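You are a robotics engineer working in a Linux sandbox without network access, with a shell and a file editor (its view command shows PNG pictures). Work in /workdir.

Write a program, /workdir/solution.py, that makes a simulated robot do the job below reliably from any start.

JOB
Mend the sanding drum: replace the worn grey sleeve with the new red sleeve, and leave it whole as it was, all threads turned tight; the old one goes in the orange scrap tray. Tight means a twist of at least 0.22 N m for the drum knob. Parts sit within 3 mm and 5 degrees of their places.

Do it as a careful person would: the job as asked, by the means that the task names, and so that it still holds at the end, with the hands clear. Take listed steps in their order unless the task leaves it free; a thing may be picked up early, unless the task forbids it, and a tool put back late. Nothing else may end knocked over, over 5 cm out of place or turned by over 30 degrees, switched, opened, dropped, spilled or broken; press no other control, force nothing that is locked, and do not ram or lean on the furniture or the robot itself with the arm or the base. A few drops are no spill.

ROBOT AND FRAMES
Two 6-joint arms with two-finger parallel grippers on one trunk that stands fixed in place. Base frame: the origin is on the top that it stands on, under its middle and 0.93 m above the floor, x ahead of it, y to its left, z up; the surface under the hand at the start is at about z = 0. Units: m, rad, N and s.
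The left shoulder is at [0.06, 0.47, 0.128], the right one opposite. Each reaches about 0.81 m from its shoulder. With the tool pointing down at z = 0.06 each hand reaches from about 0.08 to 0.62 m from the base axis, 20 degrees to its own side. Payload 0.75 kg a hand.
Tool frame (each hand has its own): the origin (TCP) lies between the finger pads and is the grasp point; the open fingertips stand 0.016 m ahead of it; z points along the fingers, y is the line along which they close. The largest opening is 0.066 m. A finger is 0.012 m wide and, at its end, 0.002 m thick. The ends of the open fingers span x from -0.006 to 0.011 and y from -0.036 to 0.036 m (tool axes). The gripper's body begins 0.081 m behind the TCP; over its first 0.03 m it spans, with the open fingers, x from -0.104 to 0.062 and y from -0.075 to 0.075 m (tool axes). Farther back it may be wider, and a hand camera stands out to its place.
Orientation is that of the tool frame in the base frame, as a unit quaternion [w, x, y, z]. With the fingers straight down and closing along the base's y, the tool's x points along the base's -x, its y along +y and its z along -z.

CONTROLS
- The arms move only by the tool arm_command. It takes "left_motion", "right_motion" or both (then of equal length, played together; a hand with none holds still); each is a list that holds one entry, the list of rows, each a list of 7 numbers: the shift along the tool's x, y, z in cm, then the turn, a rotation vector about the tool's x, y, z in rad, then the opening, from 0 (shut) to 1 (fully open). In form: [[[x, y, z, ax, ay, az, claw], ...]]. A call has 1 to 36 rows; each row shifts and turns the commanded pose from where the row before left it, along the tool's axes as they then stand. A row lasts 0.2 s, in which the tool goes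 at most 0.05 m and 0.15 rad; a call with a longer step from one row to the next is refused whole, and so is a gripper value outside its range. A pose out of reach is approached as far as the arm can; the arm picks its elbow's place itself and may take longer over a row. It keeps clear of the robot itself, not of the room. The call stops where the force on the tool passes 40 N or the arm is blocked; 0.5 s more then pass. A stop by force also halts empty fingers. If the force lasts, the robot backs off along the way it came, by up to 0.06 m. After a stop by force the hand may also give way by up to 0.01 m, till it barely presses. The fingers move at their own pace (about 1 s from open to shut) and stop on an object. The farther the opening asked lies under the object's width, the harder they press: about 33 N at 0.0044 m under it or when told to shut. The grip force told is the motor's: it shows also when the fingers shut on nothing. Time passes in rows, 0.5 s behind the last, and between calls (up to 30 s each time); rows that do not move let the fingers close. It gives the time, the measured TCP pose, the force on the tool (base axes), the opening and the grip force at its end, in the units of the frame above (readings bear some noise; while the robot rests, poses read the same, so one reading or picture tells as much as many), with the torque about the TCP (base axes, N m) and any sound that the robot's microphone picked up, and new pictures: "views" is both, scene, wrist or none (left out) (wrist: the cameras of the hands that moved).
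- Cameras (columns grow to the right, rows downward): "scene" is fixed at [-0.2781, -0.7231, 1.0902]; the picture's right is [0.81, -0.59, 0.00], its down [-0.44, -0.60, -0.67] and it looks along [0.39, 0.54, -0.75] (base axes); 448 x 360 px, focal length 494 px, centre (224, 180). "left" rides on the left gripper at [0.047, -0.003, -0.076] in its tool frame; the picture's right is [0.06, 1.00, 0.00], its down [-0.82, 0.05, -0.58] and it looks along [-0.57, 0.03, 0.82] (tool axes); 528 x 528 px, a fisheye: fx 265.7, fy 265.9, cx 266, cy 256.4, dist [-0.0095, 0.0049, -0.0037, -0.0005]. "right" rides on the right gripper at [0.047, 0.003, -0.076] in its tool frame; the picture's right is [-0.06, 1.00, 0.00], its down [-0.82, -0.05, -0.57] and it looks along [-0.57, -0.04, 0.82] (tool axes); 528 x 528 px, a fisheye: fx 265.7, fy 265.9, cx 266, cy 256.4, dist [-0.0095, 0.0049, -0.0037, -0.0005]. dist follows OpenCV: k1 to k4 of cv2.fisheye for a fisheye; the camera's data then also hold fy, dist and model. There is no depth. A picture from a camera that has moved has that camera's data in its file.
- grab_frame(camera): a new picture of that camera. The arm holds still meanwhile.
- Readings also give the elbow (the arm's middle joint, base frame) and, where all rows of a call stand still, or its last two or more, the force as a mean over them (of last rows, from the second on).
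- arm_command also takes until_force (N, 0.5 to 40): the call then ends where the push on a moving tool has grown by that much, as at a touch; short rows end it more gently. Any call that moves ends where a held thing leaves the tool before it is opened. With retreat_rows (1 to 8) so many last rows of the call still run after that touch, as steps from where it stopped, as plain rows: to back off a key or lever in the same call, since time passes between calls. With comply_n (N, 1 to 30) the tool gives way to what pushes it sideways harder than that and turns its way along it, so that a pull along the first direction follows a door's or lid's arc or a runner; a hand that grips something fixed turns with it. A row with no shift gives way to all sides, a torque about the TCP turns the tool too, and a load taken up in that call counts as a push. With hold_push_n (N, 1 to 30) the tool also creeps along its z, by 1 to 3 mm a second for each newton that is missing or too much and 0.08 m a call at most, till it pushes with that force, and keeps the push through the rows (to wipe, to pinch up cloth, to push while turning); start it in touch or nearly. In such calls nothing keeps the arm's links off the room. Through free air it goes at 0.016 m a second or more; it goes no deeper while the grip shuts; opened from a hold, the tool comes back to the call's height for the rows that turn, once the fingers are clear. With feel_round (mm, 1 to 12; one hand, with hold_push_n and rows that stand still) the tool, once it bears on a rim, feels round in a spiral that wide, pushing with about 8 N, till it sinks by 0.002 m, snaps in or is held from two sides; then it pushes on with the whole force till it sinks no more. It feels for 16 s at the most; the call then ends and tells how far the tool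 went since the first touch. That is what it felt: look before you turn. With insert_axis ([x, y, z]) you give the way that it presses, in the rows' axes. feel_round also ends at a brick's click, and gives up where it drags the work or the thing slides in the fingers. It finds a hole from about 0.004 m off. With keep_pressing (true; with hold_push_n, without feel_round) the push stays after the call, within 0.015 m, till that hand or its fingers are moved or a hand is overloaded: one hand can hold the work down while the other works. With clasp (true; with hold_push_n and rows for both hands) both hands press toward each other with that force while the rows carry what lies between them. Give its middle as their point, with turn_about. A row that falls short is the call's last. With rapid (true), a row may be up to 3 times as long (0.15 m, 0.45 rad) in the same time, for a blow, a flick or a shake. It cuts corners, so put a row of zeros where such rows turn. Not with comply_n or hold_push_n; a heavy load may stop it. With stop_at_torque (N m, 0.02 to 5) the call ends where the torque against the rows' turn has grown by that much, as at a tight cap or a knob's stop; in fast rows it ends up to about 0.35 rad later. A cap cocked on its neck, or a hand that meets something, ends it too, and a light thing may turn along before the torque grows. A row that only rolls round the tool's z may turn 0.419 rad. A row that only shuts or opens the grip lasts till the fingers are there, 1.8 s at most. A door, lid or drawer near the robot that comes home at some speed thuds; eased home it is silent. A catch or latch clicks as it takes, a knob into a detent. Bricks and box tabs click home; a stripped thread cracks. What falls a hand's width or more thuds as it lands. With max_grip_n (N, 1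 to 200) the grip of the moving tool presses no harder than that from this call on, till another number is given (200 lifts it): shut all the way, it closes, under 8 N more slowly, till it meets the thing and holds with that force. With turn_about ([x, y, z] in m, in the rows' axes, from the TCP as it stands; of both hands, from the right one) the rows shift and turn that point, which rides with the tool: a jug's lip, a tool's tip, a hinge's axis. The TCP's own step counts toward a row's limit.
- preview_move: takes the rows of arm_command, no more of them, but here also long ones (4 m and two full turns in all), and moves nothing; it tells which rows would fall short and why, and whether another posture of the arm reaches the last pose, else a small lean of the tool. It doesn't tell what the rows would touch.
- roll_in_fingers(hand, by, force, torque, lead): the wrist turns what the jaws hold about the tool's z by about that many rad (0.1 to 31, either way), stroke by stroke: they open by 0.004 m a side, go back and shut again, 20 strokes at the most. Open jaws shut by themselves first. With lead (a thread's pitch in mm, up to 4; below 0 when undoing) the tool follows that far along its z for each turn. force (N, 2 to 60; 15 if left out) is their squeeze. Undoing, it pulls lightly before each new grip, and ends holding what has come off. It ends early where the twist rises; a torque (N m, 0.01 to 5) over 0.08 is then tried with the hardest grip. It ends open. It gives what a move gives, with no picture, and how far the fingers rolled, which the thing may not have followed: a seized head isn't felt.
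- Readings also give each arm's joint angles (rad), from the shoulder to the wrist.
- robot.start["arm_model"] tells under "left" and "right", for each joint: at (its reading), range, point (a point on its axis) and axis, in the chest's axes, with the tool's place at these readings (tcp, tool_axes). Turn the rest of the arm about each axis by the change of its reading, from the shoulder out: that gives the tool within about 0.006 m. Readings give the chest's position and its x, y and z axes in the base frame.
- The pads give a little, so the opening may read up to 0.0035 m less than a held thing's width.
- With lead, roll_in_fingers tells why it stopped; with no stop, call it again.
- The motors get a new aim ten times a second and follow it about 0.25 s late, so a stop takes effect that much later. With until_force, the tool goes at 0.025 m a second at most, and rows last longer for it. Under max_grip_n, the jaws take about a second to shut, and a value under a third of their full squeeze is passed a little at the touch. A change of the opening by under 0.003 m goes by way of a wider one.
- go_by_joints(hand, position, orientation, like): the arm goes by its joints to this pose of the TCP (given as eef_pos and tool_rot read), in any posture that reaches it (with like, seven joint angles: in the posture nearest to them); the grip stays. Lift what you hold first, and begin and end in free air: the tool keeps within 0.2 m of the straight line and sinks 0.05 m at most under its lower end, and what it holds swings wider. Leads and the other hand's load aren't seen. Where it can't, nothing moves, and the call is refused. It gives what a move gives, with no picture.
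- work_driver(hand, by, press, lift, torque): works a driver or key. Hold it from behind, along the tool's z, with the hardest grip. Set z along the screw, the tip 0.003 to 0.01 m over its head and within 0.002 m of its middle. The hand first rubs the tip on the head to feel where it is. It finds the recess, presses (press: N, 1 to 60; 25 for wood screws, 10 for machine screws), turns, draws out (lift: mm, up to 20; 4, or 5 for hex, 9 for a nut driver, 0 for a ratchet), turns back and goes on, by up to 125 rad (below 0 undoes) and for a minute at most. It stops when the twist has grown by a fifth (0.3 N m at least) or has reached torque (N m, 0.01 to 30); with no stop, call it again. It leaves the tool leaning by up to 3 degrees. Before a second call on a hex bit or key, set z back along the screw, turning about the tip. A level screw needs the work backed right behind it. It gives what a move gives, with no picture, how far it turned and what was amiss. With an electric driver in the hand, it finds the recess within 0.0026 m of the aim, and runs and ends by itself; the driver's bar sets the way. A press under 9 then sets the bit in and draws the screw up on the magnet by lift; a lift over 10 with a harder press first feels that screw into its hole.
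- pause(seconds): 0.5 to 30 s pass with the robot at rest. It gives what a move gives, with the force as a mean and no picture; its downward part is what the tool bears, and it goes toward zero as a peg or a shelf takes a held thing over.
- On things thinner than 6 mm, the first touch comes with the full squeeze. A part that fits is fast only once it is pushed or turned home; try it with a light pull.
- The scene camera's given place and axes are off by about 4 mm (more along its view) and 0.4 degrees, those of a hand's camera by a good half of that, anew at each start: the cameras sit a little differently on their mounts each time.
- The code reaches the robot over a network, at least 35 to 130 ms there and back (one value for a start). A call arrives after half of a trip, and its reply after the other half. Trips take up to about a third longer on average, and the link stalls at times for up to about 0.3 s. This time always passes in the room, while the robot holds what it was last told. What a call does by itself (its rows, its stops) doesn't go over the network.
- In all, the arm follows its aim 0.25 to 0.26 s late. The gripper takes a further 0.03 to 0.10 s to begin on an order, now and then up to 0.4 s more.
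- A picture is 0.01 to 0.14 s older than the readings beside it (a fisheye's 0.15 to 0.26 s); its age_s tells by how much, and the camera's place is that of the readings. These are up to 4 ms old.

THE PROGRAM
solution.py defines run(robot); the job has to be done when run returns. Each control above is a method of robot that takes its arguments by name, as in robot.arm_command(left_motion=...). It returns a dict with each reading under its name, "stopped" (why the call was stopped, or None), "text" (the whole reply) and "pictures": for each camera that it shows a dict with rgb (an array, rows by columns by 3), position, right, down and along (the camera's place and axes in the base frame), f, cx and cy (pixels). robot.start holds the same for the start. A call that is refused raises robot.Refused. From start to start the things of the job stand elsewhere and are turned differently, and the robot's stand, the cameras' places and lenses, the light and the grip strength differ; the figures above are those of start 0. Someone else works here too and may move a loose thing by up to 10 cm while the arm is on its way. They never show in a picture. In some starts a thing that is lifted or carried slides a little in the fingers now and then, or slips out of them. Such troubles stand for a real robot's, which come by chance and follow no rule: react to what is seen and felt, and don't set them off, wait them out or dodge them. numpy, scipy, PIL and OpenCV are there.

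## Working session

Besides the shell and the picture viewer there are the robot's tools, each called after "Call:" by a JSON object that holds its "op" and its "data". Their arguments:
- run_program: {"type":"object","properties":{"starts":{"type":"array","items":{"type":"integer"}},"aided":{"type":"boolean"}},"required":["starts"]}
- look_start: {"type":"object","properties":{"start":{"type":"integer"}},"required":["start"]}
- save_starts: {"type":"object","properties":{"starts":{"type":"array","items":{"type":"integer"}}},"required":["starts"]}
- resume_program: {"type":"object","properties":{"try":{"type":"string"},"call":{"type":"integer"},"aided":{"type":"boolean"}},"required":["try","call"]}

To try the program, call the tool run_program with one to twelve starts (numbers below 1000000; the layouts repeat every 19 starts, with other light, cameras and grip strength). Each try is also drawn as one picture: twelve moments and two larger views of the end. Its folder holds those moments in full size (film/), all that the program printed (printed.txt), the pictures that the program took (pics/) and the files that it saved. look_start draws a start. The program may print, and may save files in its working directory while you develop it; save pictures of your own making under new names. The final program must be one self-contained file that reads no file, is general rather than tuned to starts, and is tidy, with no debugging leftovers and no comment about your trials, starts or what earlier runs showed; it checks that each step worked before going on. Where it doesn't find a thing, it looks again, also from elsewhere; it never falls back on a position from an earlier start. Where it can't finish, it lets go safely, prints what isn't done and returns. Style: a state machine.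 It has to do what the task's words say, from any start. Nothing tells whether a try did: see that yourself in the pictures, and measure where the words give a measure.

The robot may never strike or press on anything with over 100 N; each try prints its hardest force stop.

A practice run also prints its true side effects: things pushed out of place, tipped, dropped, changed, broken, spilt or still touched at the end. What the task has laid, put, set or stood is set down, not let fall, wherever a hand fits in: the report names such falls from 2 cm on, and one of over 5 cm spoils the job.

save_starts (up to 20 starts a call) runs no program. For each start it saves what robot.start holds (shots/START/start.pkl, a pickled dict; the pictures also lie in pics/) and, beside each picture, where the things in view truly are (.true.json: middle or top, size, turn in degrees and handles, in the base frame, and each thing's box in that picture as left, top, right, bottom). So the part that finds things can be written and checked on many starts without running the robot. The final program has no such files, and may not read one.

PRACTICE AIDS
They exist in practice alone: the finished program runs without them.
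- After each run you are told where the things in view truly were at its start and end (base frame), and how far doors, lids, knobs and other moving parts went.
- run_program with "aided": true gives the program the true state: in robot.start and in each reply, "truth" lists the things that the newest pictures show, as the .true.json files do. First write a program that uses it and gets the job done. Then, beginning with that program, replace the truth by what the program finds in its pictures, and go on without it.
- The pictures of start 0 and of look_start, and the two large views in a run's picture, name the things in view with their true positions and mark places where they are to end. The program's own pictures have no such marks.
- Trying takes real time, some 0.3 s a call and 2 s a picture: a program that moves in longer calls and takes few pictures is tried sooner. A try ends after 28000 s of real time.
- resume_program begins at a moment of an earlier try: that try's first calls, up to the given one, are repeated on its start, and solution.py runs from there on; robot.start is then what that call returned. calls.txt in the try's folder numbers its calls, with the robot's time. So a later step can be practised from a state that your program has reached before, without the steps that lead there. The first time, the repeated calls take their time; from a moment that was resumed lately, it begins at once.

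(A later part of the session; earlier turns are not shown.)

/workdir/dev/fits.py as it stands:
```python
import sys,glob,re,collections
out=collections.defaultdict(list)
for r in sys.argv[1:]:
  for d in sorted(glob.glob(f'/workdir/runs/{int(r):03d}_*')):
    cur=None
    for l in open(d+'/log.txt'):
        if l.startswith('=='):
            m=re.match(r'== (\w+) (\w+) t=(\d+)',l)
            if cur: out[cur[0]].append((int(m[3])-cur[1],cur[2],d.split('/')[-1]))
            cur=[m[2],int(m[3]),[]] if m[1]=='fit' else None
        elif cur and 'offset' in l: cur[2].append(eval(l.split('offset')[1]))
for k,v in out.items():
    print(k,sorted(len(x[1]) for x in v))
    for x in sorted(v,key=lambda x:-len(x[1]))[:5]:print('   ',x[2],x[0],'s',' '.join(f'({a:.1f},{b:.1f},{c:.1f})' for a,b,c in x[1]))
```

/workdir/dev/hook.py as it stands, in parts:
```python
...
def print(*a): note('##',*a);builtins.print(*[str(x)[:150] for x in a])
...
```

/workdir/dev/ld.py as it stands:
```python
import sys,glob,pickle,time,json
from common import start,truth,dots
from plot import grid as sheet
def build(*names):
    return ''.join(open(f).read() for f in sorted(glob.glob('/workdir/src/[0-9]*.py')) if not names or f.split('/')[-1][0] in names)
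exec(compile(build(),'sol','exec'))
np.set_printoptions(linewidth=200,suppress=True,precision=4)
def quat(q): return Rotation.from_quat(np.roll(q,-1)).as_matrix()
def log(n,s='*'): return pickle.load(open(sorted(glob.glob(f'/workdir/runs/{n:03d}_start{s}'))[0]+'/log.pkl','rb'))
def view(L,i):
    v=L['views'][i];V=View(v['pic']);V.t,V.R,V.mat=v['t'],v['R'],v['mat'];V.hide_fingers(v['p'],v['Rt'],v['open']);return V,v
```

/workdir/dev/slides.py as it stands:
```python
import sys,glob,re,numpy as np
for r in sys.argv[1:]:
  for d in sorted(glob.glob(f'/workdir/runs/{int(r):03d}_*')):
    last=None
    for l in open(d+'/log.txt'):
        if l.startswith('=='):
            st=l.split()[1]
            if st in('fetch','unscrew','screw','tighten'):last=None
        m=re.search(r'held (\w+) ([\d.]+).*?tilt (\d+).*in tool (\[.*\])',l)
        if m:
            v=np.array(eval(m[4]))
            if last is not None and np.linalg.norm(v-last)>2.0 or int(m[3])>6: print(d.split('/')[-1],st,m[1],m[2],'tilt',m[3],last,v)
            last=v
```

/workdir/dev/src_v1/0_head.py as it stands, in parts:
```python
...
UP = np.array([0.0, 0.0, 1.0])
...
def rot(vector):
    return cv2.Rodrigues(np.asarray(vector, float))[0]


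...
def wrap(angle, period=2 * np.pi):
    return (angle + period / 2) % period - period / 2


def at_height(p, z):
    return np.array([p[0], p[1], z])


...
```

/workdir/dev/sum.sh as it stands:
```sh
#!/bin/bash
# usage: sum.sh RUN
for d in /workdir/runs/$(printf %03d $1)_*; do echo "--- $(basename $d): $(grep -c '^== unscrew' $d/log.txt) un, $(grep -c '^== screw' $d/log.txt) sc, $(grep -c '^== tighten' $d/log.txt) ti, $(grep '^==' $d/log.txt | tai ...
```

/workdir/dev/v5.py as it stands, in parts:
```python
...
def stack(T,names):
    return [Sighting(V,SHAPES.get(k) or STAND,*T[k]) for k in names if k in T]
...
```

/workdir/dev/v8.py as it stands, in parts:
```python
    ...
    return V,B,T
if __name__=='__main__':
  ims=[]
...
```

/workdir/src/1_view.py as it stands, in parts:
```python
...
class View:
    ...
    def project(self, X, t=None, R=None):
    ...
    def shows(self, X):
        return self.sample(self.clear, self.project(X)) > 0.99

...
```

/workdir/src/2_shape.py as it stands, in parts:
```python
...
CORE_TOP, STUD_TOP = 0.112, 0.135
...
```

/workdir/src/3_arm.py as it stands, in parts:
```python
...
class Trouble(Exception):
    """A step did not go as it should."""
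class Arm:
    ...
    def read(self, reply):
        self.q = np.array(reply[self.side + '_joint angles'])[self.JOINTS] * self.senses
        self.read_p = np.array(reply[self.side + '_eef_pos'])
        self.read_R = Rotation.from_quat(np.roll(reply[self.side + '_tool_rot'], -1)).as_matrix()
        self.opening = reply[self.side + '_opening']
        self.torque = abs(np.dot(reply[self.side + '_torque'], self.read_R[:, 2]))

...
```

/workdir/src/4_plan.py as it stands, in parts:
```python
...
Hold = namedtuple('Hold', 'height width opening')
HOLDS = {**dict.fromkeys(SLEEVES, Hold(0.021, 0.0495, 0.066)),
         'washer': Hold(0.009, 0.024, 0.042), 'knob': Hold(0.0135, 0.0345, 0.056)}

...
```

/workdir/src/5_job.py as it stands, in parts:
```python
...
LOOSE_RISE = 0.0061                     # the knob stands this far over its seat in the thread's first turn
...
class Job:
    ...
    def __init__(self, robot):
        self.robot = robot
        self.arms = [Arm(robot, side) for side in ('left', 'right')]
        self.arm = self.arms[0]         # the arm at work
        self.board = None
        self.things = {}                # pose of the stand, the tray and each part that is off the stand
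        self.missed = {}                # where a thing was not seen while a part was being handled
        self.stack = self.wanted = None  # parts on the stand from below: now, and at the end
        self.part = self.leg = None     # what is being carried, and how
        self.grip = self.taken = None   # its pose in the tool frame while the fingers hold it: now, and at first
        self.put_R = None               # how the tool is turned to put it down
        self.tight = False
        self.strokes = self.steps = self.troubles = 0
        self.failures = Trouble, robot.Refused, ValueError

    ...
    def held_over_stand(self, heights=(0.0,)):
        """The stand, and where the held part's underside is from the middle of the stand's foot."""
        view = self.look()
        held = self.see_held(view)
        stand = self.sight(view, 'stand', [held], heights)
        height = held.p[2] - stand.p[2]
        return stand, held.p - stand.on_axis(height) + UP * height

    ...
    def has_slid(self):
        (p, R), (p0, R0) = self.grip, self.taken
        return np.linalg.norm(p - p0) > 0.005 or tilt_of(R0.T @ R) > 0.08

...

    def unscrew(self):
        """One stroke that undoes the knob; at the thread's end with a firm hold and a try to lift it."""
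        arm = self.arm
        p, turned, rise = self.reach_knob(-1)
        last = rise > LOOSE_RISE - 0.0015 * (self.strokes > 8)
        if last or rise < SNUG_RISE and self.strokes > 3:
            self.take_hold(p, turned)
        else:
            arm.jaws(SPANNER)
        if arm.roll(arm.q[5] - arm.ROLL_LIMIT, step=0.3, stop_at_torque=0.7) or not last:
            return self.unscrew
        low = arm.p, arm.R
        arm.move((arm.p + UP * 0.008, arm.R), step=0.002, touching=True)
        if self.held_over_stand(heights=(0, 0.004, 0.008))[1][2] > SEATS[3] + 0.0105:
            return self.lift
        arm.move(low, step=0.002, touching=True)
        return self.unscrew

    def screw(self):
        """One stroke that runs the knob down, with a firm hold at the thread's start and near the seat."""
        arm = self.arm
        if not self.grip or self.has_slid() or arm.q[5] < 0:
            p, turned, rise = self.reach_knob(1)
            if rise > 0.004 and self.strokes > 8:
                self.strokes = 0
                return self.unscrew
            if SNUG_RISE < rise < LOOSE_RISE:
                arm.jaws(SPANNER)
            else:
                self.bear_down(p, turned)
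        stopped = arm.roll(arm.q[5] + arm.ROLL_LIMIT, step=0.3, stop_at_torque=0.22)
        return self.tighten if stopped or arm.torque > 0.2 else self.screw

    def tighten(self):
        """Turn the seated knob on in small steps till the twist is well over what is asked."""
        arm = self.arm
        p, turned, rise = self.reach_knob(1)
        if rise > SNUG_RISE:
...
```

Call:
{"op": "run_program", "data": {"starts": [3023,26,3005,3008,3016,3009,1003,3013,3018,2003,14,3007], "aided": true}}

```text
start 3023: the program ran to its end; ended at 868 s after 443 calls; force stops 0; side effects: none; picture: runs/025_start3023/film.png
truly, at the start (base frame, m): sanding drum stand middle [0.374, -0.027, 0.079], turned -107.0 degrees; new red sleeve middle [0.278, 0.154, 0.03], turned -12.0 degrees; yellow sleeve middle [0.374, -0.027, 0.104], turned -107.0 degrees; flange washer middle [0.374, -0.027, 0.129], turned -107.0 degrees; drum knob middle [0.374, -0.027, 0.146], turned -107.0 degrees; worn grey sleeve middle [0.374, -0.027, 0.066], turned -107.0 degrees; scrap top [0.257, -0.238, 0.015], turned -97.0 degrees; sanding drum kit board middle [0.333, -0.026, 0.006], turned -97.0 degrees; orange scrap tray middle [0.257, -0.238, 0.025], turned -97.0 degrees; sanding drum leaflet middle [0.676, 0.099, 0.133], turned -91.0 degrees
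truly, at the end (base frame, m): sanding drum stand middle [0.374, -0.027, 0.079], turned -106.0 degrees; new red sleeve middle [0.374, -0.027, 0.066], turned 12.0 degrees; yellow sleeve middle [0.374, -0.027, 0.104], turned -106.0 degrees; flange washer middle [0.374, -0.027, 0.129], turned -113.0 degrees; drum knob middle [0.283, -0.009, 0.023], turned -113.0 degrees; worn grey sleeve middle [0.257, -0.238, 0.034], turned -106.0 degrees; scrap top [0.258, -0.238, 0.015], turned -97.0 degrees; long cardboard box middle [0.39, -0.68, 0.1], turned -178.0 degrees; orange scrap tray middle [0.258, -0.238, 0.025], turned -97.0 degrees; end chest top drawer middle [0.164, -0.58, -0.145], slid to 0.0 (shut 0.0, open 0.42)
truly, parts that move: end chest top drawer slides from 0 (shut) to 420 (open) mm: 0 at the start, 0 to 0 on the way, 0 at the end
Trouble in fetch: the fingers do not get down round the yellow
Trouble in screw: the knob is not on the stand
Not all things are in sight.
Not done: put the knob on the drum; tighten the knob

start 26: the program ran to its end; ended at 739 s after 431 calls; force stops 0; side effects: none; picture: runs/025_start26/film.png
truly, at the start (base frame, m): sanding drum stand middle [0.273, 0.013, 0.079], turned -81.0 degrees; new red sleeve middle [0.212, 0.158, 0.03], turned -149.0 degrees; yellow sleeve middle [0.273, 0.013, 0.104], turned -81.0 degrees; flange washer middle [0.273, 0.013, 0.129], turned -81.0 degrees; drum knob middle [0.273, 0.013, 0.146], turned -81.0 degrees; worn grey sleeve middle [0.273, 0.013, 0.066], turned -81.0 degrees; scrap top [0.264, -0.173, 0.015], turned -88.0 degrees; orange scrap tray middle [0.264, -0.173, 0.025], turned -88.0 degrees; sanding drum kit board middle [0.305, 0.049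, 0.006], turned -88.0 degrees; sanding drum leaflet middle [0.614, -0.033, 0.133], turned -82.0 degrees
truly, at the end (base frame, m): sanding drum stand middle [0.272, 0.014, 0.079], turned -82.0 degrees; new red sleeve middle [0.272, 0.014, 0.066], turned -149.0 degrees; yellow sleeve middle [0.272, 0.014, 0.104], turned -82.0 degrees; flange washer middle [0.272, 0.014, 0.129], turned -67.0 degrees; drum knob middle [0.272, 0.014, 0.146], turned 160.0 degrees; worn grey sleeve middle [0.263, -0.172, 0.034], turned -80.0 degrees; scrap top [0.264, -0.172, 0.015], turned -88.0 degrees; long cardboard box middle [0.34, -0.68, 0.1], turned -178.0 degrees; orange scrap tray middle [0.264, -0.172, 0.025], turned -88.0 degrees; spare bar lamp middle [0.127, 0.767, 0.011], turned -172.0 degrees
truly, parts that move: end chest top drawer slides from 0 (shut) to 420 (open) mm: 0 at the start, 0 to 0 on the way, 0 at the end
Trouble in fetch: the yellow is not where it was
Done: the drum has its new sleeve, the knob is tight and the worn sleeve is in the tray.

start 3005: the program ran to its end; ended at 719 s after 419 calls; force stops 0; side effects: none; picture: runs/025_start3005/film.png
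truly, at the start (base frame, m): sanding drum stand middle [0.266, -0.056, 0.079], turned -89.0 degrees; new red sleeve middle [0.264, 0.087, 0.03], turned -26.0 degrees; yellow sleeve middle [0.266, -0.056, 0.104], turned -89.0 degrees; flange washer middle [0.266, -0.056, 0.129], turned -89.0 degrees; drum knob middle [0.266, -0.056, 0.146], turned -89.0 degrees; worn grey sleeve middle [0.266, -0.056, 0.066], turned -89.0 degrees; scrap top [0.264, -0.213, 0.015], turned -82.0 degrees; sanding drum kit board middle [0.283, 0.012, 0.006], turned -82.0 degrees; orange scrap tray middle [0.264, -0.213, 0.025], turned -82.0 degrees; sanding drum leaflet middle [0.64, -0.02, 0.133], turned -96.0 degrees
truly, at the end (base frame, m): sanding drum stand middle [0.265, -0.057, 0.079], turned -90.0 degrees; new red sleeve middle [0.266, -0.058, 0.066], turned -26.0 degrees; yellow sleeve middle [0.266, -0.058, 0.104], turned -87.0 degrees; flange washer middle [0.266, -0.057, 0.129], turned -82.0 degrees; drum knob middle [0.265, -0.057, 0.146], turned 107.0 degrees; worn grey sleeve middle [0.261, -0.212, 0.034], turned -83.0 degrees; scrap top [0.264, -0.213, 0.015], turned -82.0 degrees; long cardboard box middle [0.34, -0.68, 0.1], turned -178.0 degrees; orange scrap tray middle [0.264, -0.213, 0.025], turned -82.0 degrees
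Done: the drum has its new sleeve, the knob is tight and the worn sleeve is in the tray.

start 3008: the program ran to its end; ended at 758 s after 424 calls; force stops 0; side effects: none; picture: runs/025_start3008/film.png
truly, at the start (base frame, m): sanding drum stand middle [0.318, -0.123, 0.079], turned -45.0 degrees; new red sleeve middle [0.17, 0.162, 0.03], turned -125.0 degrees; yellow sleeve middle [0.318, -0.123, 0.104], turned -45.0 degrees; flange washer middle [0.318, -0.123, 0.129], turned -45.0 degrees; drum knob middle [0.318, -0.123, 0.146], turned -45.0 degrees; worn grey sleeve middle [0.318, -0.123, 0.066], turned -45.0 degrees; scrap top [0.213, -0.283, 0.015], turned -92.0 degrees; orange scrap tray middle [0.213, -0.283, 0.025], turned -92.0 degrees; sanding drum kit board middle [0.269, -0.065, 0.006], turned -92.0 degrees; sanding drum leaflet middle [0.558, 0.019, 0.133], turned -94.0 degrees; spare bar lamp middle [0.128, 0.717, 0.011], turned -172.0 degrees
truly, at the end (base frame, m): sanding drum stand middle [0.318, -0.123, 0.079], turned -45.0 degrees; new red sleeve middle [0.318, -0.123, 0.066], turned -121.0 degrees; yellow sleeve middle [0.318, -0.123, 0.104], turned -41.0 degrees; flange washer middle [0.318, -0.124, 0.129], turned -33.0 degrees; drum knob middle [0.318, -0.123, 0.146], turned -146.0 degrees; worn grey sleeve middle [0.212, -0.281, 0.034], turned -44.0 degrees; scrap top [0.213, -0.283, 0.015], turned -92.0 degrees; orange scrap tray middle [0.213, -0.283, 0.025], turned -92.0 degrees; long cardboard box middle [0.34, -0.73, 0.1], turned -178.0 degrees; sanding drum kit board middle [0.269, -0.065, 0.006], turned -92.0 degrees
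truly, parts that move: end chest top drawer slides from 0 (shut) to 420 (open) mm: 0 at the start, 0 to 0 on the way, 0 at the end
Done: the drum has its new sleeve, the knob is tight and the worn sleeve is in the tray.

start 3016: the program ran to its end; ended at 725 s after 441 calls; force stops 0; side effects: none; picture: runs/025_start3016/film.png
truly, at the start (base frame, m): sanding drum stand middle [0.264, -0.058, 0.079], turned -112.0 degrees; new red sleeve middle [0.236, 0.163, 0.03], turned -115.0 degrees; yellow sleeve middle [0.264, -0.058, 0.104], turned -112.0 degrees; flange washer middle [0.264, -0.058, 0.129], turned -112.0 degrees; drum knob middle [0.264, -0.058, 0.146], turned -112.0 degrees; worn grey sleeve middle [0.264, -0.058, 0.066], turned -112.0 degrees; scrap top [0.186, -0.258, 0.015], turned -94.0 degrees; orange scrap tray middle [0.186, -0.258, 0.025], turned -94.0 degrees; sanding drum kit board middle [0.25, -0.042, 0.006], turned -94.0 degrees; sanding drum leaflet middle [0.578, -0.146, 0.133], turned -94.0 degrees
truly, at the end (base frame, m): sanding drum stand middle [0.26, -0.059, 0.079], turned -108.0 degrees; new red sleeve middle [0.261, -0.06, 0.066], turned -120.0 degrees; yellow sleeve middle [0.26, -0.059, 0.104], turned -106.0 degrees; flange washer middle [0.26, -0.059, 0.129], turned -112.0 degrees; drum knob middle [0.26, -0.059, 0.146], turned -74.0 degrees; worn grey sleeve middle [0.185, -0.258, 0.034], turned -107.0 degrees; scrap top [0.186, -0.258, 0.015], turned -94.0 degrees; long cardboard box middle [0.29, -0.73, 0.1], turned -178.0 degrees; orange scrap tray middle [0.186, -0.258, 0.025], turned -94.0 degrees; sanding drum leaflet middle [0.578, -0.146, 0.133], turned -94.0 degrees
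truly, parts that move: end chest top drawer slides from 0 (shut) to 420 (open) mm: 0 at the start, 0 to 0 on the way, 0 at the end
Done: the drum has its new sleeve, the knob is tight and the worn sleeve is in the tray.

start 3009: the program ran to its end; ended at 767 s after 438 calls; force stops 0; side effects: none; picture: runs/025_start3009/film.png
truly, at the start (base frame, m): sanding drum stand middle [0.273, 0.013, 0.079], turned -82.0 degrees; new red sleeve middle [0.212, 0.158, 0.03], turned -149.0 degrees; yellow sleeve middle [0.273, 0.013, 0.104], turned -82.0 degrees; flange washer middle [0.273, 0.013, 0.129], turned -82.0 degrees; drum knob middle [0.273, 0.013, 0.146], turned -82.0 degrees; worn grey sleeve middle [0.273, 0.013, 0.066], turned -82.0 degrees; scrap top [0.264, -0.173, 0.015], turned -88.0 degrees; orange scrap tray middle [0.264, -0.173, 0.025], turned -88.0 degrees; sanding drum kit board middle [0.305, 0.049, 0.006], turned -88.0 degrees; sanding drum leaflet middle [0.614, -0.033, 0.133], turned -82.0 degrees
truly, at the end (base frame, m): sanding drum stand middle [0.274, 0.016, 0.079], turned -79.0 degrees; new red sleeve middle [0.275, 0.016, 0.066], turned -147.0 degrees; yellow sleeve middle [0.275, 0.016, 0.104], turned -75.0 degrees; flange washer middle [0.274, 0.016, 0.129], turned -70.0 degrees; drum knob middle [0.274, 0.016, 0.146], turned 100.0 degrees; worn grey sleeve middle [0.265, -0.171, 0.034], turned -80.0 degrees; scrap top [0.264, -0.172, 0.015], turned -88.0 degrees; long cardboard box middle [0.34, -0.68, 0.1], turned -178.0 degrees; orange scrap tray middle [0.264, -0.172, 0.025], turned -88.0 degrees; spare bar lamp middle [0.128, 0.767, 0.011], turned -172.0 degrees; end chest top drawer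 middle [0.114, -0.58, -0.145], slid to 0.0 (shut 0.0, open 0.42)
truly, parts that move: end chest top drawer slides from 0 (shut) to 420 (open) mm: 0 at the start, 0 to 0 on the way, 0 at the end
Done: the drum has its new sleeve, the knob is tight and the worn sleeve is in the tray.

start 1003: the program ran to its end; ended at 740 s after 434 calls; force stops 0; side effects: none; picture: runs/025_start1003/film.png
truly, at the start (base frame, m): sanding drum stand middle [0.283, 0.025, 0.079], turned -77.0 degrees; new red sleeve middle [0.322, 0.188, 0.03], turned -46.0 degrees; yellow sleeve middle [0.283, 0.025, 0.104], turned -77.0 degrees; flange washer middle [0.283, 0.025, 0.129], turned -77.0 degrees; drum knob middle [0.283, 0.025, 0.146], turned -77.0 degrees; worn grey sleeve middle [0.283, 0.025, 0.066], turned -77.0 degrees; scrap top [0.221, -0.171, 0.015], turned -94.0 degrees; orange scrap tray middle [0.221, -0.171, 0.025], turned -94.0 degrees; sanding drum kit board middle [0.286, 0.045, 0.006], turned -94.0 degrees; sanding drum leaflet middle [0.65, 0.01, 0.133], turned -79.0 degrees
truly, at the end (base frame, m): sanding drum stand middle [0.274, 0.03, 0.079], turned -90.0 degrees; new red sleeve middle [0.274, 0.03, 0.066], turned -59.0 degrees; yellow sleeve middle [0.274, 0.03, 0.104], turned -88.0 degrees; flange washer middle [0.275, 0.03, 0.129], turned -84.0 degrees; drum knob middle [0.274, 0.03, 0.146], turned 90.0 degrees; worn grey sleeve middle [0.222, -0.171, 0.034], turned -77.0 degrees; scrap top [0.221, -0.171, 0.015], turned -94.0 degrees; long cardboard box middle [0.39, -0.68, 0.1], turned -178.0 degrees; orange scrap tray middle [0.221, -0.171, 0.025], turned -94.0 degrees; spare bar lamp middle [0.178, 0.767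, 0.011], turned -172.0 degrees
Done: the drum has its new sleeve, the knob is tight and the worn sleeve is in the tray.

start 3013: the program ran to its end; ended at 808 s after 468 calls; force stops 0; side effects: none; picture: runs/025_start3013/film.png
truly, at the start (base frame, m): sanding drum stand middle [0.289, -0.001, 0.079], turned -73.0 degrees; new red sleeve middle [0.182, 0.222, 0.03], turned -8.0 degrees; yellow sleeve middle [0.289, -0.001, 0.104], turned -73.0 degrees; flange washer middle [0.289, -0.001, 0.129], turned -73.0 degrees; drum knob middle [0.289, -0.001, 0.146], turned -73.0 degrees; worn grey sleeve middle [0.289, -0.001, 0.066], turned -73.0 degrees; scrap top [0.213, -0.189, 0.015], turned -95.0 degrees; orange scrap tray middle [0.213, -0.189, 0.025], turned -95.0 degrees; sanding drum kit board middle [0.281, 0.026, 0.006], turned -95.0 degrees; sanding drum leaflet middle [0.591, -0.021, 0.133], turned -86.0 degrees
truly, at the end (base frame, m): sanding drum stand middle [0.289, -0.001, 0.079], turned -73.0 degrees; new red sleeve middle [0.289, -0.002, 0.066], turned -8.0 degrees; yellow sleeve middle [0.289, -0.001, 0.104], turned -68.0 degrees; flange washer middle [0.29, -0.002, 0.129], turned -64.0 degrees; drum knob middle [0.289, -0.001, 0.146], turned 113.0 degrees; worn grey sleeve middle [0.214, -0.188, 0.034], turned -71.0 degrees; scrap top [0.213, -0.189, 0.015], turned -95.0 degrees; long cardboard box middle [0.29, -0.68, 0.1], turned -178.0 degrees; orange scrap tray middle [0.213, -0.189, 0.025], turned -95.0 degrees
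Done: the drum has its new sleeve, the knob is tight and the worn sleeve is in the tray.

start 3018: the program ran to its end; ended at 797 s after 461 calls; force stops 0; side effects: none; picture: runs/025_start3018/film.png
truly, at the start (base frame, m): sanding drum stand middle [0.371, 0.067, 0.079], turned -86.0 degrees; new red sleeve middle [0.221, 0.134, 0.03], turned -113.0 degrees; yellow sleeve middle [0.371, 0.067, 0.104], turned -86.0 degrees; flange washer middle [0.371, 0.067, 0.129], turned -86.0 degrees; drum knob middle [0.371, 0.067, 0.146], turned -86.0 degrees; worn grey sleeve middle [0.371, 0.067, 0.066], turned -86.0 degrees; scrap top [0.294, -0.164, 0.015], turned -89.0 degrees; orange scrap tray middle [0.294, -0.164, 0.025], turned -89.0 degrees; sanding drum kit board middle [0.341, 0.057, 0.006], turned -89.0 degrees; sanding drum leaflet middle [0.663, 0.013, 0.133], turned -91.0 degrees
truly, at the end (base frame, m): sanding drum stand middle [0.372, 0.069, 0.079], turned -84.0 degrees; new red sleeve middle [0.372, 0.069, 0.066], turned -96.0 degrees; yellow sleeve middle [0.372, 0.069, 0.104], turned -82.0 degrees; flange washer middle [0.372, 0.069, 0.129], turned -80.0 degrees; drum knob middle [0.372, 0.069, 0.146], turned 113.0 degrees; worn grey sleeve middle [0.292, -0.165, 0.034], turned -116.0 degrees; scrap top [0.294, -0.164, 0.015], turned -89.0 degrees; long cardboard box middle [0.34, -0.68, 0.1], turned -178.0 degrees; orange scrap tray middle [0.294, -0.164, 0.025], turned -89.0 degrees; spare bar lamp middle [0.128, 0.767, 0.011], turned -172.0 degrees
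Done: the drum has its new sleeve, the knob is tight and the worn sleeve is in the tray.

start 2003: the program ran to its end; ended at 814 s after 451 calls; force stops 0; side effects: none; picture: runs/025_start2003/film.png
truly, at the start (base frame, m): sanding drum stand middle [0.275, -0.12, 0.079], turned -110.0 degrees; new red sleeve middle [0.18, 0.129, 0.03], turned -148.0 degrees; yellow sleeve middle [0.275, -0.12, 0.104], turned -110.0 degrees; flange washer middle [0.275, -0.12, 0.129], turned -110.0 degrees; drum knob middle [0.275, -0.12, 0.146], turned -110.0 degrees; worn grey sleeve middle [0.275, -0.12, 0.066], turned -110.0 degrees; scrap top [0.207, -0.277, 0.015], turned -92.0 degrees; orange scrap tray middle [0.207, -0.277, 0.025], turned -92.0 degrees; long cardboard box middle [0.34, -0.73, 0.1], turned -178.0 degrees; sanding drum kit board middle [0.264, -0.058, 0.006], turned -92.0 degrees
truly, at the end (base frame, m): sanding drum stand middle [0.275, -0.12, 0.079], turned -109.0 degrees; new red sleeve middle [0.275, -0.119, 0.066], turned -147.0 degrees; yellow sleeve middle [0.275, -0.119, 0.104], turned -139.0 degrees; flange washer middle [0.275, -0.12, 0.129], turned -109.0 degrees; drum knob middle [0.275, -0.12, 0.146], turned 167.0 degrees; worn grey sleeve middle [0.206, -0.276, 0.034], turned -109.0 degrees; scrap top [0.207, -0.276, 0.015], turned -92.0 degrees; orange scrap tray middle [0.207, -0.276, 0.025], turned -92.0 degrees; long cardboard box middle [0.34, -0.73, 0.1], turned -178.0 degrees
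truly, parts that move: end chest top drawer slides from 0 (shut) to 420 (open) mm: 0 at the start, 0 to 0 on the way, 0 at the end
Trouble in fetch: the yellow is not where it was
Done: the drum has its new sleeve, the knob is tight and the worn sleeve is in the tray.

start 14: the program ran to its end; ended at 725 s after 425 calls; force stops 0; side effects: none; picture: runs/025_start14/film.png
truly, at the start (base frame, m): sanding drum stand middle [0.264, -0.058, 0.079], turned -112.0 degrees; new red sleeve middle [0.236, 0.162, 0.03], turned -115.0 degrees; yellow sleeve middle [0.264, -0.058, 0.104], turned -112.0 degrees; flange washer middle [0.264, -0.058, 0.129], turned -112.0 degrees; drum knob middle [0.264, -0.058, 0.146], turned -112.0 degrees; worn grey sleeve middle [0.264, -0.058, 0.066], turned -112.0 degrees; scrap top [0.186, -0.258, 0.015], turned -94.0 degrees; orange scrap tray middle [0.186, -0.258, 0.025], turned -94.0 degrees; sanding drum kit board middle [0.25, -0.042, 0.006], turned -94.0 degrees; sanding drum leaflet middle [0.578, -0.146, 0.133], turned -94.0 degrees
truly, at the end (base frame, m): sanding drum stand middle [0.265, -0.061, 0.079], turned -113.0 degrees; new red sleeve middle [0.265, -0.062, 0.066], turned -119.0 degrees; yellow sleeve middle [0.265, -0.061, 0.104], turned -111.0 degrees; flange washer middle [0.265, -0.061, 0.129], turned -113.0 degrees; drum knob middle [0.265, -0.061, 0.146], turned -14.0 degrees; worn grey sleeve middle [0.188, -0.258, 0.034], turned -100.0 degrees; scrap top [0.186, -0.258, 0.015], turned -94.0 degrees; long cardboard box middle [0.29, -0.73, 0.1], turned -178.0 degrees; orange scrap tray middle [0.186, -0.258, 0.025], turned -94.0 degrees; sanding drum leaflet middle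 [0.578, -0.146, 0.133], turned -94.0 degrees
truly, parts that move: end chest top drawer slides from 0 (shut) to 420 (open) mm: 0 at the start, 0 to 0 on the way, 0 at the end
Done: the drum has its new sleeve, the knob is tight and the worn sleeve is in the tray.

start 3007: the program ran to its end; ended at 756 s after 440 calls; force stops 0; side effects: none; picture: runs/025_start3007/film.png
truly, at the start (base frame, m): sanding drum stand middle [0.38, -0.182, 0.079], turned -129.0 degrees; new red sleeve middle [0.399, 0.027, 0.03], turned -110.0 degrees; yellow sleeve middle [0.38, -0.182, 0.104], turned -129.0 degrees; flange washer middle [0.38, -0.182, 0.129], turned -129.0 degrees; drum knob middle [0.38, -0.182, 0.146], turned -129.0 degrees; worn grey sleeve middle [0.38, -0.182, 0.066], turned -129.0 degrees; scrap top [0.342, -0.361, 0.015], turned -83.0 degrees; orange scrap tray middle [0.342, -0.361, 0.025], turned -83.0 degrees; sanding drum kit board middle [0.367, -0.136, 0.006], turned -83.0 degrees; spare bar lamp middle [0.178, 0.667, 0.011], turned -172.0 degrees; long cardboard box middle [0.39, -0.78, 0.1], turned -178.0 degrees
truly, at the end (base frame, m): sanding drum stand middle [0.38, -0.181, 0.079], turned -129.0 degrees; new red sleeve middle [0.38, -0.181, 0.066], turned -109.0 degrees; yellow sleeve middle [0.38, -0.181, 0.104], turned -125.0 degrees; flange washer middle [0.381, -0.182, 0.129], turned -122.0 degrees; drum knob middle [0.38, -0.181, 0.146], turned 17.0 degrees; worn grey sleeve middle [0.342, -0.358, 0.034], turned -127.0 degrees; scrap top [0.342, -0.361, 0.015], turned -83.0 degrees; orange scrap tray middle [0.342, -0.361, 0.025], turned -83.0 degrees; long cardboard box middle [0.39, -0.78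, 0.1], turned -178.0 degrees; sanding drum kit board middle [0.367, -0.136, 0.006], turned -83.0 degrees
truly, parts that move: end chest top drawer slides from 0 (shut) to 420 (open) mm: 0 at the start, 0 to 0 on the way, 0 at the end
Done: the drum has its new sleeve, the knob is tight and the worn sleeve is in the tray.
```

```bash
cd /workdir && dev/sum.sh 25 130 | grep -v "BREAK before"; python dev/slides.py 25; python dev/fits.py 25 | grep -v "^  "
```

```text
--- 025_start1003: 8 un, 8 sc, 1 ti, == finish knob t=734 real=1377
491:## BREAK after [np.float64(0.39), np.float64(0.39), np.float64(0.37), np.float64(0.32), np.float64(0.31), np.float64(0.24), np
--- 025_start14: 8 un, 8 sc, 1 ti, == finish knob t=720 real=1388
493:## BREAK after [np.float64(0.45), np.float64(0.42), np.float64(0.36), np.float64(0.35), np.float64(0.32), np.float64(0.29), np
--- 025_start2003: 8 un, 8 sc, 1 ti, == finish knob t=809 real=1501
304:   TRUTH yellow [0.166, 0.025, 0.03] 0 -> [0.164, -0.034, 0.03] 0
307:## Trouble in fetch: the yellow is not where it was
556:## BREAK after [np.float64(0.47), np.float64(0.42), np.float64(0.36), np.float64(0.28), np.float64(0.28), np.float64(0.25), np
--- 025_start26: 8 un, 8 sc, 1 ti, == finish knob t=734 real=1362
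271:   TRUTH yellow [0.215, 0.265, 0.03] 0 -> [0.251, 0.319, 0.03] 0
274:## Trouble in fetch: the yellow is not where it was
514:## BREAK after [np.float64(0.45), np.float64(0.4), np.float64(0.36), np.float64(0.33), np.float64(0.32), np.float64(0.27), np.
--- 025_start3005: 8 un, 8 sc, 1 ti, == finish knob t=715 real=1329
503:## BREAK after [np.float64(0.43), np.float64(0.45), np.float64(0.39), np.float64(0.42), np.float64(0.31), np.float64(0.33), np
--- 025_start3007: 8 un, 8 sc, 1 ti, == finish knob t=752 real=1447
512:## BREAK after [np.float64(0.5), np.float64(0.49), np.float64(0.46), np.float64(0.38), np.float64(0.38), np.float64(0.32), np.
--- 025_start3008: 8 un, 8 sc, 1 ti, == finish knob t=754 real=1359
521:## BREAK after [np.float64(0.47), np.float64(0.45), np.float64(0.42), np.float64(0.39), np.float64(0.35), np.float64(0.34), np
--- 025_start3009: 8 un, 8 sc, 1 ti, == finish knob t=761 real=1380
522:## BREAK after [np.float64(0.41), np.float64(0.42), np.float64(0.27), np.float64(0.3), np.float64(0.31), np.float64(0.2), np.f
--- 025_start3013: 8 un, 8 sc, 1 ti, == finish knob t=804 real=1436
500:## BREAK after [np.float64(0.37), np.float64(0.35), np.float64(0.34), np.float64(0.32), np.float64(0.28), np.float64(0.31), np
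--- 025_start3016: 8 un, 8 sc, 1 ti, == finish knob t=720 real=1365
504:## BREAK after [np.float64(0.5), np.float64(0.44), np.float64(0.37), np.float64(0.35), np.float64(0.32), np.float64(0.29), np.
--- 025_start3018: 8 un, 8 sc, 1 ti, == finish knob t=792 real=1466
531:## BREAK after [np.float64(0.45), np.float64(0.43), np.float64(0.36), np.float64(0.39), np.float64(0.26), np.float64(0.3), np.
--- 025_start3023: 8 un, 2 sc, 0 ti, == give_up knob t=857 real=1414
186:## Trouble in fetch: the fingers do not get down round the yellow
419:   SOUND heard: thud
424:## Trouble in screw: the knob is not on the stand
504:## Not all things are in sight.
507:## Not done: put the knob on the drum; tighten the knob
025_start14 deliver washer 0.87 tilt 1 [ 2.4 -0.1 21.6] [ 2.2 -0.1 29.1]
025_start14 set_down grey 0.92 tilt 2 [ 1.6 -0.2 33. ] [ 1.9 -0.2 37.4]
025_start14 deliver red 0.96 tilt 9 [ 0.5 -0.  32.9] [ 0.5  0.  32.9]
025_start14 fit washer 0.95 tilt 1 [ 1.9 -0.1 21.8] [ 2.  -0.1 27. ]
025_start2003 deliver red 0.91 tilt 8 [ 1.5 -0.1 33. ] [ 1.5 -0.  33. ]
025_start3005 deliver yellow 0.93 tilt 7 [ 1.8 -0.1 31.9] [ 1.6 -0.2 32. ]
025_start3005 deliver red 0.92 tilt 12 [ 1.2 -0.3 30.7] [ 1.2 -0.2 30.7]
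025_start3008 set_down red 0.90 tilt 1 [ 2.8 -0.  33.4] [ 3.6  0.  38.6]
025_start3008 fit red 0.96 tilt 2 [ 1.9 -0.2 33.3] [ 3.1 -0.3 34.9]
025_start3013 fit red 0.84 tilt 1 [ 1.6 -0.1 32.6] [ 1.9  0.  34.9]
025_start3016 deliver red 0.95 tilt 8 [ 0.6  0.2 34.1] [ 0.5  0.3 34.1]
025_start3023 fit red 0.92 tilt 0 [ 2.  -0.2 31.9] [ 1.6 -0.2 39. ]
025_start3023 deliver knob 0.97 tilt 6 [ 1.1 -0.4 29.1] [ 1.5 -0.2 32.5]
red [3, 3, 3, 3, 3, 3, 4, 4, 4, 4, 5, 5]
yellow [3, 3, 3, 3, 4, 4, 4, 4, 4, 4, 4, 4]
washer [3, 3, 3, 4, 4, 4, 4, 5, 5, 6, 8, 8]
knob [2, 2, 2, 3, 3, 4, 4, 4, 4, 4, 5, 5]
```

```bash
cd /workdir && sed -n 178,187p runs/025_start3023/log.txt | cut -c1-220; sed -n 386,426p runs/025_start3023/log.txt | grep -v "sight stand" | cut -c1-220; grep -h "BREAK" runs/025_*/log.txt | sed 's/np.float64//g; s/[()]//g' | cut -c1-70
```

```text
      leg yellow right c3.9 lean 0.0 [0. 0.] [ 0.2034 -0.0878  0.011 ]
== fetch yellow t=325 real=548
      jaws 0.066 0.066 p [381.9, -292.0, 89.4]
  [34] t332 r n 137 p [377.8, -26.0, 214.1] ax [3.3 3.2] yaw -1 off [-0.3, 1.0, 1.9] [-1.3  0.6 -0.1] o 0.066 F [-5.5, -7.2, -3.0] elb 0.487
      sight stand 0.83 {'blue': 0.76} x1.00 [373.2, -24.9, 10.8] tilt 0 err [-0.2, -0.5, -0.7] T[0.374, -0.027, 0.079] -106.0 tilt 0
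      sight knob 0.96 {'black': 0.81, 'brass': 0.45} x1.00 [390.3, -193.3, 10.3] tilt 0 err [-0.8, -1.0, -1.2] T[0.392, -0.195, 0.023] -60.0 tilt 0
  [35] t335 r n 54 p [374.0, -25.5, 141.4] ax [-0.4 -1. ] yaw 0 off [-0.0, 1.1, 1.9] [-1.3  0.6  0.2] o 0.066 F [-0.1, -0.1, 1.0] elb 0.724
      sight stand 0.79 {'blue': 0.79, 'yellow': 0.71} x1.00 [372.9, -25.0, 11.1] tilt 0 err [-0.3, -0.5, -0.4] T[0.374, -0.027, 0.079] -106.0 tilt 0
## Trouble in fetch: the fingers do not get down round the yellow
== recover yellow t=347 real=577
  [84] t652 r n 56 p [390.4, -192.9, 58.6] ax [-0.3 -0.2] yaw 1 off [-0.0, 1.0, 0.9] [-1.1  0.6  1. ] o 0.0561 F [0.7, -1.1, 2.7] elb 1.665
      sight knob 0.98 {'black': 0.9, 'brass': 0.82} x1.00 [391.1, -193.4, 9.2] tilt 0 err [-0.1, -1.0, -2.3] T[0.392, -0.195, 0.023] -60.0 tilt 0
      jaws 0 0.0343 p [392.7, -191.3, 39.2]
== lift knob t=663 real=1128
  [85] t665 r n 34 p [393.1, -191.1, 57.4] ax [0.2 0.7] yaw 0 off [-0.0, 1.0, 0.8] [-1.2  0.6  1. ] o 0.0343 F [-0.4, 1.2, -4.7] elb 1.667
      held knob 0.98 {'black': 0.9, 'brass': 0.82} x0.81 [392.1, -191.1, 28.4] tilt 0 err [-0.1, -1.8, -2.1] T[0.393, -0.192, 0.042] -60.0 tilt 0 in tool [1.1, -0.4, 29.1]
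== deliver knob t=665 real=1132
  [86] t676 r n 223 p [373.9, -25.7, 210.2] ax [3.  2.4] yaw -167 off [-0.4, 0.2, 1.9] [-1.1  1.  -0.2] o 0.0343 F [3.2, 5.3, 2.6] elb 0.538
      held knob 0.97 {'black': 0.74, 'brass': 0.57} x0.83 [377.0, -23.8, 177.8] tilt 6 err [-0.4, -1.1, -0.8] T[0.377, -0.026, 0.19] 133.0 tilt 6 in tool [1.5, -0.2, 32.5]
== fit knob t=676 real=1147
  [87] t682 r n 177 p [373.0, -24.7, 182.7] ax [-1.1  0.3] yaw -166 off [-0.0, 0.5, 1.9] [-0.9  1.1  0.1] o 0.0343 F [10.0, 13.5, 4.8] elb 0.52
      held knob 0.98 {'black': 0.75, 'brass': 0.66} x0.83 [373.8, -24.1, 150.1] tilt 1 err [-0.8, -0.9, -0.4] T[0.375, -0.026, 0.162] 134.0 tilt 2 in tool [1.5, -0.2, 32.5]
      offset [1.2, 0.6, 138.0]
  [88] t688 r n 179 p [371.9, -26.1, 186.6] ax [-1.4  0.3] yaw -166 off [-0.6, -0.6, 1.8] [-0.9  0.9 -0.1] o 0.0343 F [-1.8, -1.7, -4.5] elb 0.496
      held knob 0.98 {'black': 0.74, 'brass': 0.68} x0.83 [372.6, -25.4, 154.1] tilt 1 err [-0.9, -1.3, -0.4] T[0.374, -0.027, 0.166] 134.0 tilt 2 in tool [1.5, -0.2, 32.5]
      offset [-0.1, -0.1, 142.1]
  [89] t689 r n 175 p [372.1, -24.5, 182.4] ax [-1.2  0.3] yaw -166 off [-0.0, 0.2, 2.0] [-1.  1.  0.] o 0.0343 F [10.9, 14.9, 5.0] elb 0.52
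      held knob 0.98 {'black': 0.75, 'brass': 0.7} x0.83 [372.9, -23.8, 149.9] tilt 1 err [-0.7, -0.7, -0.6] T[0.374, -0.026, 0.162] 134.0 tilt 2 in tool [1.5, -0.1, 32.5]
      offset [0.5, 0.9, 138.0]
  [90] t696 r n 182 p [371.4, -24.2, 186.7] ax [-1.4  1. ] yaw -166 off [-0.2, -0.2, 1.7] [-1.   1.  -0.1] o 0.0343 F [10.2, 14.6, 4.9] elb 0.518
      held knob 0.97 {'black': 0.75, 'brass': 0.7} x0.83 [372.0, -23.1, 154.1] tilt 2 err [-0.5, -1.1, -0.4] T[0.373, -0.025, 0.166] 135.0 tilt 2 in tool [1.4, -0.1, 32.6]
      offset [-0.6, 1.9, 142.4]
  [91] t699 r n 170 p [371.6, -25.7, 175.7] ax [-1.2  0.4] yaw -166 off [-0.0, 0.1, 1.9] [-1.   1.1  0.1] o 0.0343 F [8.9, 12.4, 3.8] elb 0.602
      held knob 0.97 {'black': 0.76, 'brass': 0.68} x0.83 [372.4, -25.0, 143.2] tilt 1 err [-1.2, -0.9, -0.3] T[0.374, -0.027, 0.155] 134.0 tilt 2 in tool [1.5, -0.1, 32.5]
      offset [-0.2, -0.2, 131.5]
== screw knob t=699 real=1186
      roll 5.39 j6 -2.944 T 0.05 o 0.0343 p [371.0, -25.1, 178.7]
== screw knob t=704 real=1194
   SOUND heard: thud
      jaws 0.056 0.0563 p [370.7, -25.5, 180.1]
  [92] t706 r n 140 p [371.2, -25.8, 179.8] ax [-0.9  0.5] yaw -114 off [0.0, -0.5, 1.6] [-1.2  1.1  0. ] o 0.0563 F [1.7, 2.9, 0.0] elb 0.595
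      on knob None rise None
## Trouble in screw: the knob is not on the stand
== recover knob t=706 real=1200
      jaws 0.056 0.0563 p [371.1, -25.7, 180.2]
## BREAK before [0.11, 0.13, 0.11, 0.17, 0.12, 0.12, 0.13, 0.09, 0.08,
## BREAK after [0.39, 0.39, 0.37, 0.32, 0.31, 0.24, 0.25, 0.21, 0.23, 
## BREAK before [0.13, 0.13, 0.12, 0.14, 0.08, 0.11, 0.13, 0.08, 0.11,
## BREAK after [0.45, 0.42, 0.36, 0.35, 0.32, 0.29, 0.24, 0.25, 0.22, 
## BREAK before [0.11, 0.11, 0.16, 0.13, 0.11, 0.12, 0.12, 0.11, 0.08,
## BREAK after [0.47, 0.42, 0.36, 0.28, 0.28, 0.25, 0.3, 0.28, 0.22, 0
## BREAK before [0.1, 0.08, 0.13, 0.1, 0.18, 0.09, 0.11, 0.12, 0.09, 0
## BREAK after [0.45, 0.4, 0.36, 0.33, 0.32, 0.27, 0.3, 0.29, 0.27, 0.
## BREAK before [0.11, 0.14, 0.16, 0.12, 0.1, 0.11, 0.09, 0.1, 0.11, 0
## BREAK after [0.43, 0.45, 0.39, 0.42, 0.31, 0.33, 0.28, 0.28, 0.26, 
## BREAK before [0.15, 0.12, 0.13, 0.11, 0.12, 0.1, 0.12, 0.09, 0.1, 0
## BREAK after [0.5, 0.49, 0.46, 0.38, 0.38, 0.32, 0.3, 0.28, 0.28, 0.
## BREAK before [0.1, 0.14, 0.1, 0.1, 0.1, 0.09, 0.1, 0.09, 0.08, 0.1,
## BREAK after [0.47, 0.45, 0.42, 0.39, 0.35, 0.34, 0.27, 0.3, 0.25, 0
## BREAK before [0.11, 0.19, 0.18, 0.14, 0.13, 0.15, 0.12, 0.14, 0.1, 
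## BREAK after [0.41, 0.42, 0.27, 0.3, 0.31, 0.2, 0.27, 0.24, 0.25, 0.
## BREAK before [0.12, 0.13, 0.14, 0.07, 0.09, 0.07, 0.05, 0.08, 0.05,
## BREAK after [0.37, 0.35, 0.34, 0.32, 0.28, 0.31, 0.22, 0.22, 0.21, 
## BREAK before [0.12, 0.15, 0.16, 0.09, 0.1, 0.08, 0.1, 0.07, 0.09, 0
## BREAK after [0.5, 0.44, 0.37, 0.35, 0.32, 0.29, 0.28, 0.29, 0.26, 0
## BREAK before [0.11, 0.13, 0.12, 0.12, 0.1, 0.09, 0.09, 0.05, 0.11, 
## BREAK after [0.45, 0.43, 0.36, 0.39, 0.26, 0.3, 0.16, 0.26, 0.17, 0
## BREAK before [0.11, 0.15, 0.15, 0.13, 0.1, 0.14, 0.1, 0.08, 0.09, 0
```

```bash
cd /workdir && python - <<'E'
def sub(f,a,b):
    s=open(f).read();assert s.count(a)==1,(f,a,s.count(a));open(f,'w').write(s.replace(a,b))
sub('src/4_plan.py',"Hold(0.009, 0.024","Hold(0.0095, 0.024")
sub('src/5_job.py','''        arm = self.arm
        if not self.grip or self.has_slid() or arm.q[5] < 0:
''','''        arm, rise = self.arm, LOOSE_RISE
        if not (self.grip and self.holds_square() and arm.q[5] > 0):
''')
sub('src/5_job.py','''stop_at_torque=0.22)
''','''stop_at_torque=0.22)
        if rise >= LOOSE_RISE:
            offset = self.held_over_stand()[1]
            if offset[2] > STUD_TOP - 0.0015 or np.hypot(*offset[:2]) > 0.003:
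                self.stack = self.stack[:-1]
                raise Trouble('the knob has come off the stud')
''')
sub('src/5_job.py','''    def unscrew(self):
''','''    def holds_square(self):
        """Whether the held knob's axis is that of the wrist."""
        p, R = self.grip
        return np.hypot(*p[:2]) < 0.002 and np.hypot(*R[:2, 2]) < 0.045

    def unscrew(self):
''')
E
cd dev; cat > f0.py <<'E'
from ld import *
CASES=[(0,'knob'),(1,'knob'),(2,'knob'),(5,'knob'),(13,'knob'),(4,'knob'),(18,'knob'),(16,'washer'),(9,'washer'),(7,'washer'),(7,'yellow'),(8,'yellow'),(3,'yellow')]
NM={'worn grey sleeve':'grey','new red sleeve':'red','yellow sleeve':'yellow','flange washer':'washer','drum knob':'knob','sanding drum stand':'stand','orange scrap tray':'tray','sanding drum kit board':'board'}
def true(L,v,k):
    T={NM[t['name']]:t for t in v['truth']};b=T['board'];t=T[k]
    Q=rot(UP*wrap(L['b'][2]-np.radians(b['yaw']),np.pi));return Q@(np.array(t['centre'])-at_height(b['centre'],0))+at_height(L['b'],0),t
def views_of(r,s,k):
    L=log(r,s);out=[]
    for i,v in enumerate(L['views']):
        if v['tag']!='survey' or i<3:continue
        c,t=true(L,v,k)
        if t['tilt']>5:out.append((i,c,t))
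    return L,out
if __name__=='__main__':
    rows=[]
    for s,k in CASES:
        L,vs=views_of(21,s,k);ims=[]
        for i,c,t in vs[:10]:
            V,v=view(L,i)
            if not V.shows(c[None])[0] or len(ims)>=4:continue
            x,y=V.project(c).astype(int);w=40 if c[2]<.1 else 60
            im=cv2.getRectSubPix(V.rgb[...,::-1].astype(np.uint8),(2*w,2*w),(float(x),float(y)));im=cv2.resize(im,(200,200),interpolation=cv2.INTER_CUBIC)
            cv2.putText(im,f"{s}:{i} {t['tilt']}",(2,12),0,.45,(0,255,255),1);ims.append(im)
        ims+= [np.zeros((200,200,3),np.uint8)]*(4-len(ims));rows+=ims
    print(t)
    cv2.imwrite('z.png',sheet(rows+[rows[0]*0]*4,8))
E
python f0.py
```

```text
{'name': 'yellow sleeve', 'centre': [0.263, -0.032, 0.13], 'size': [0.051, 0.051, 0.038], 'yaw': -15.0, 'tilt': 35, 'foot_top_z': [0.095, 0.165]}
```

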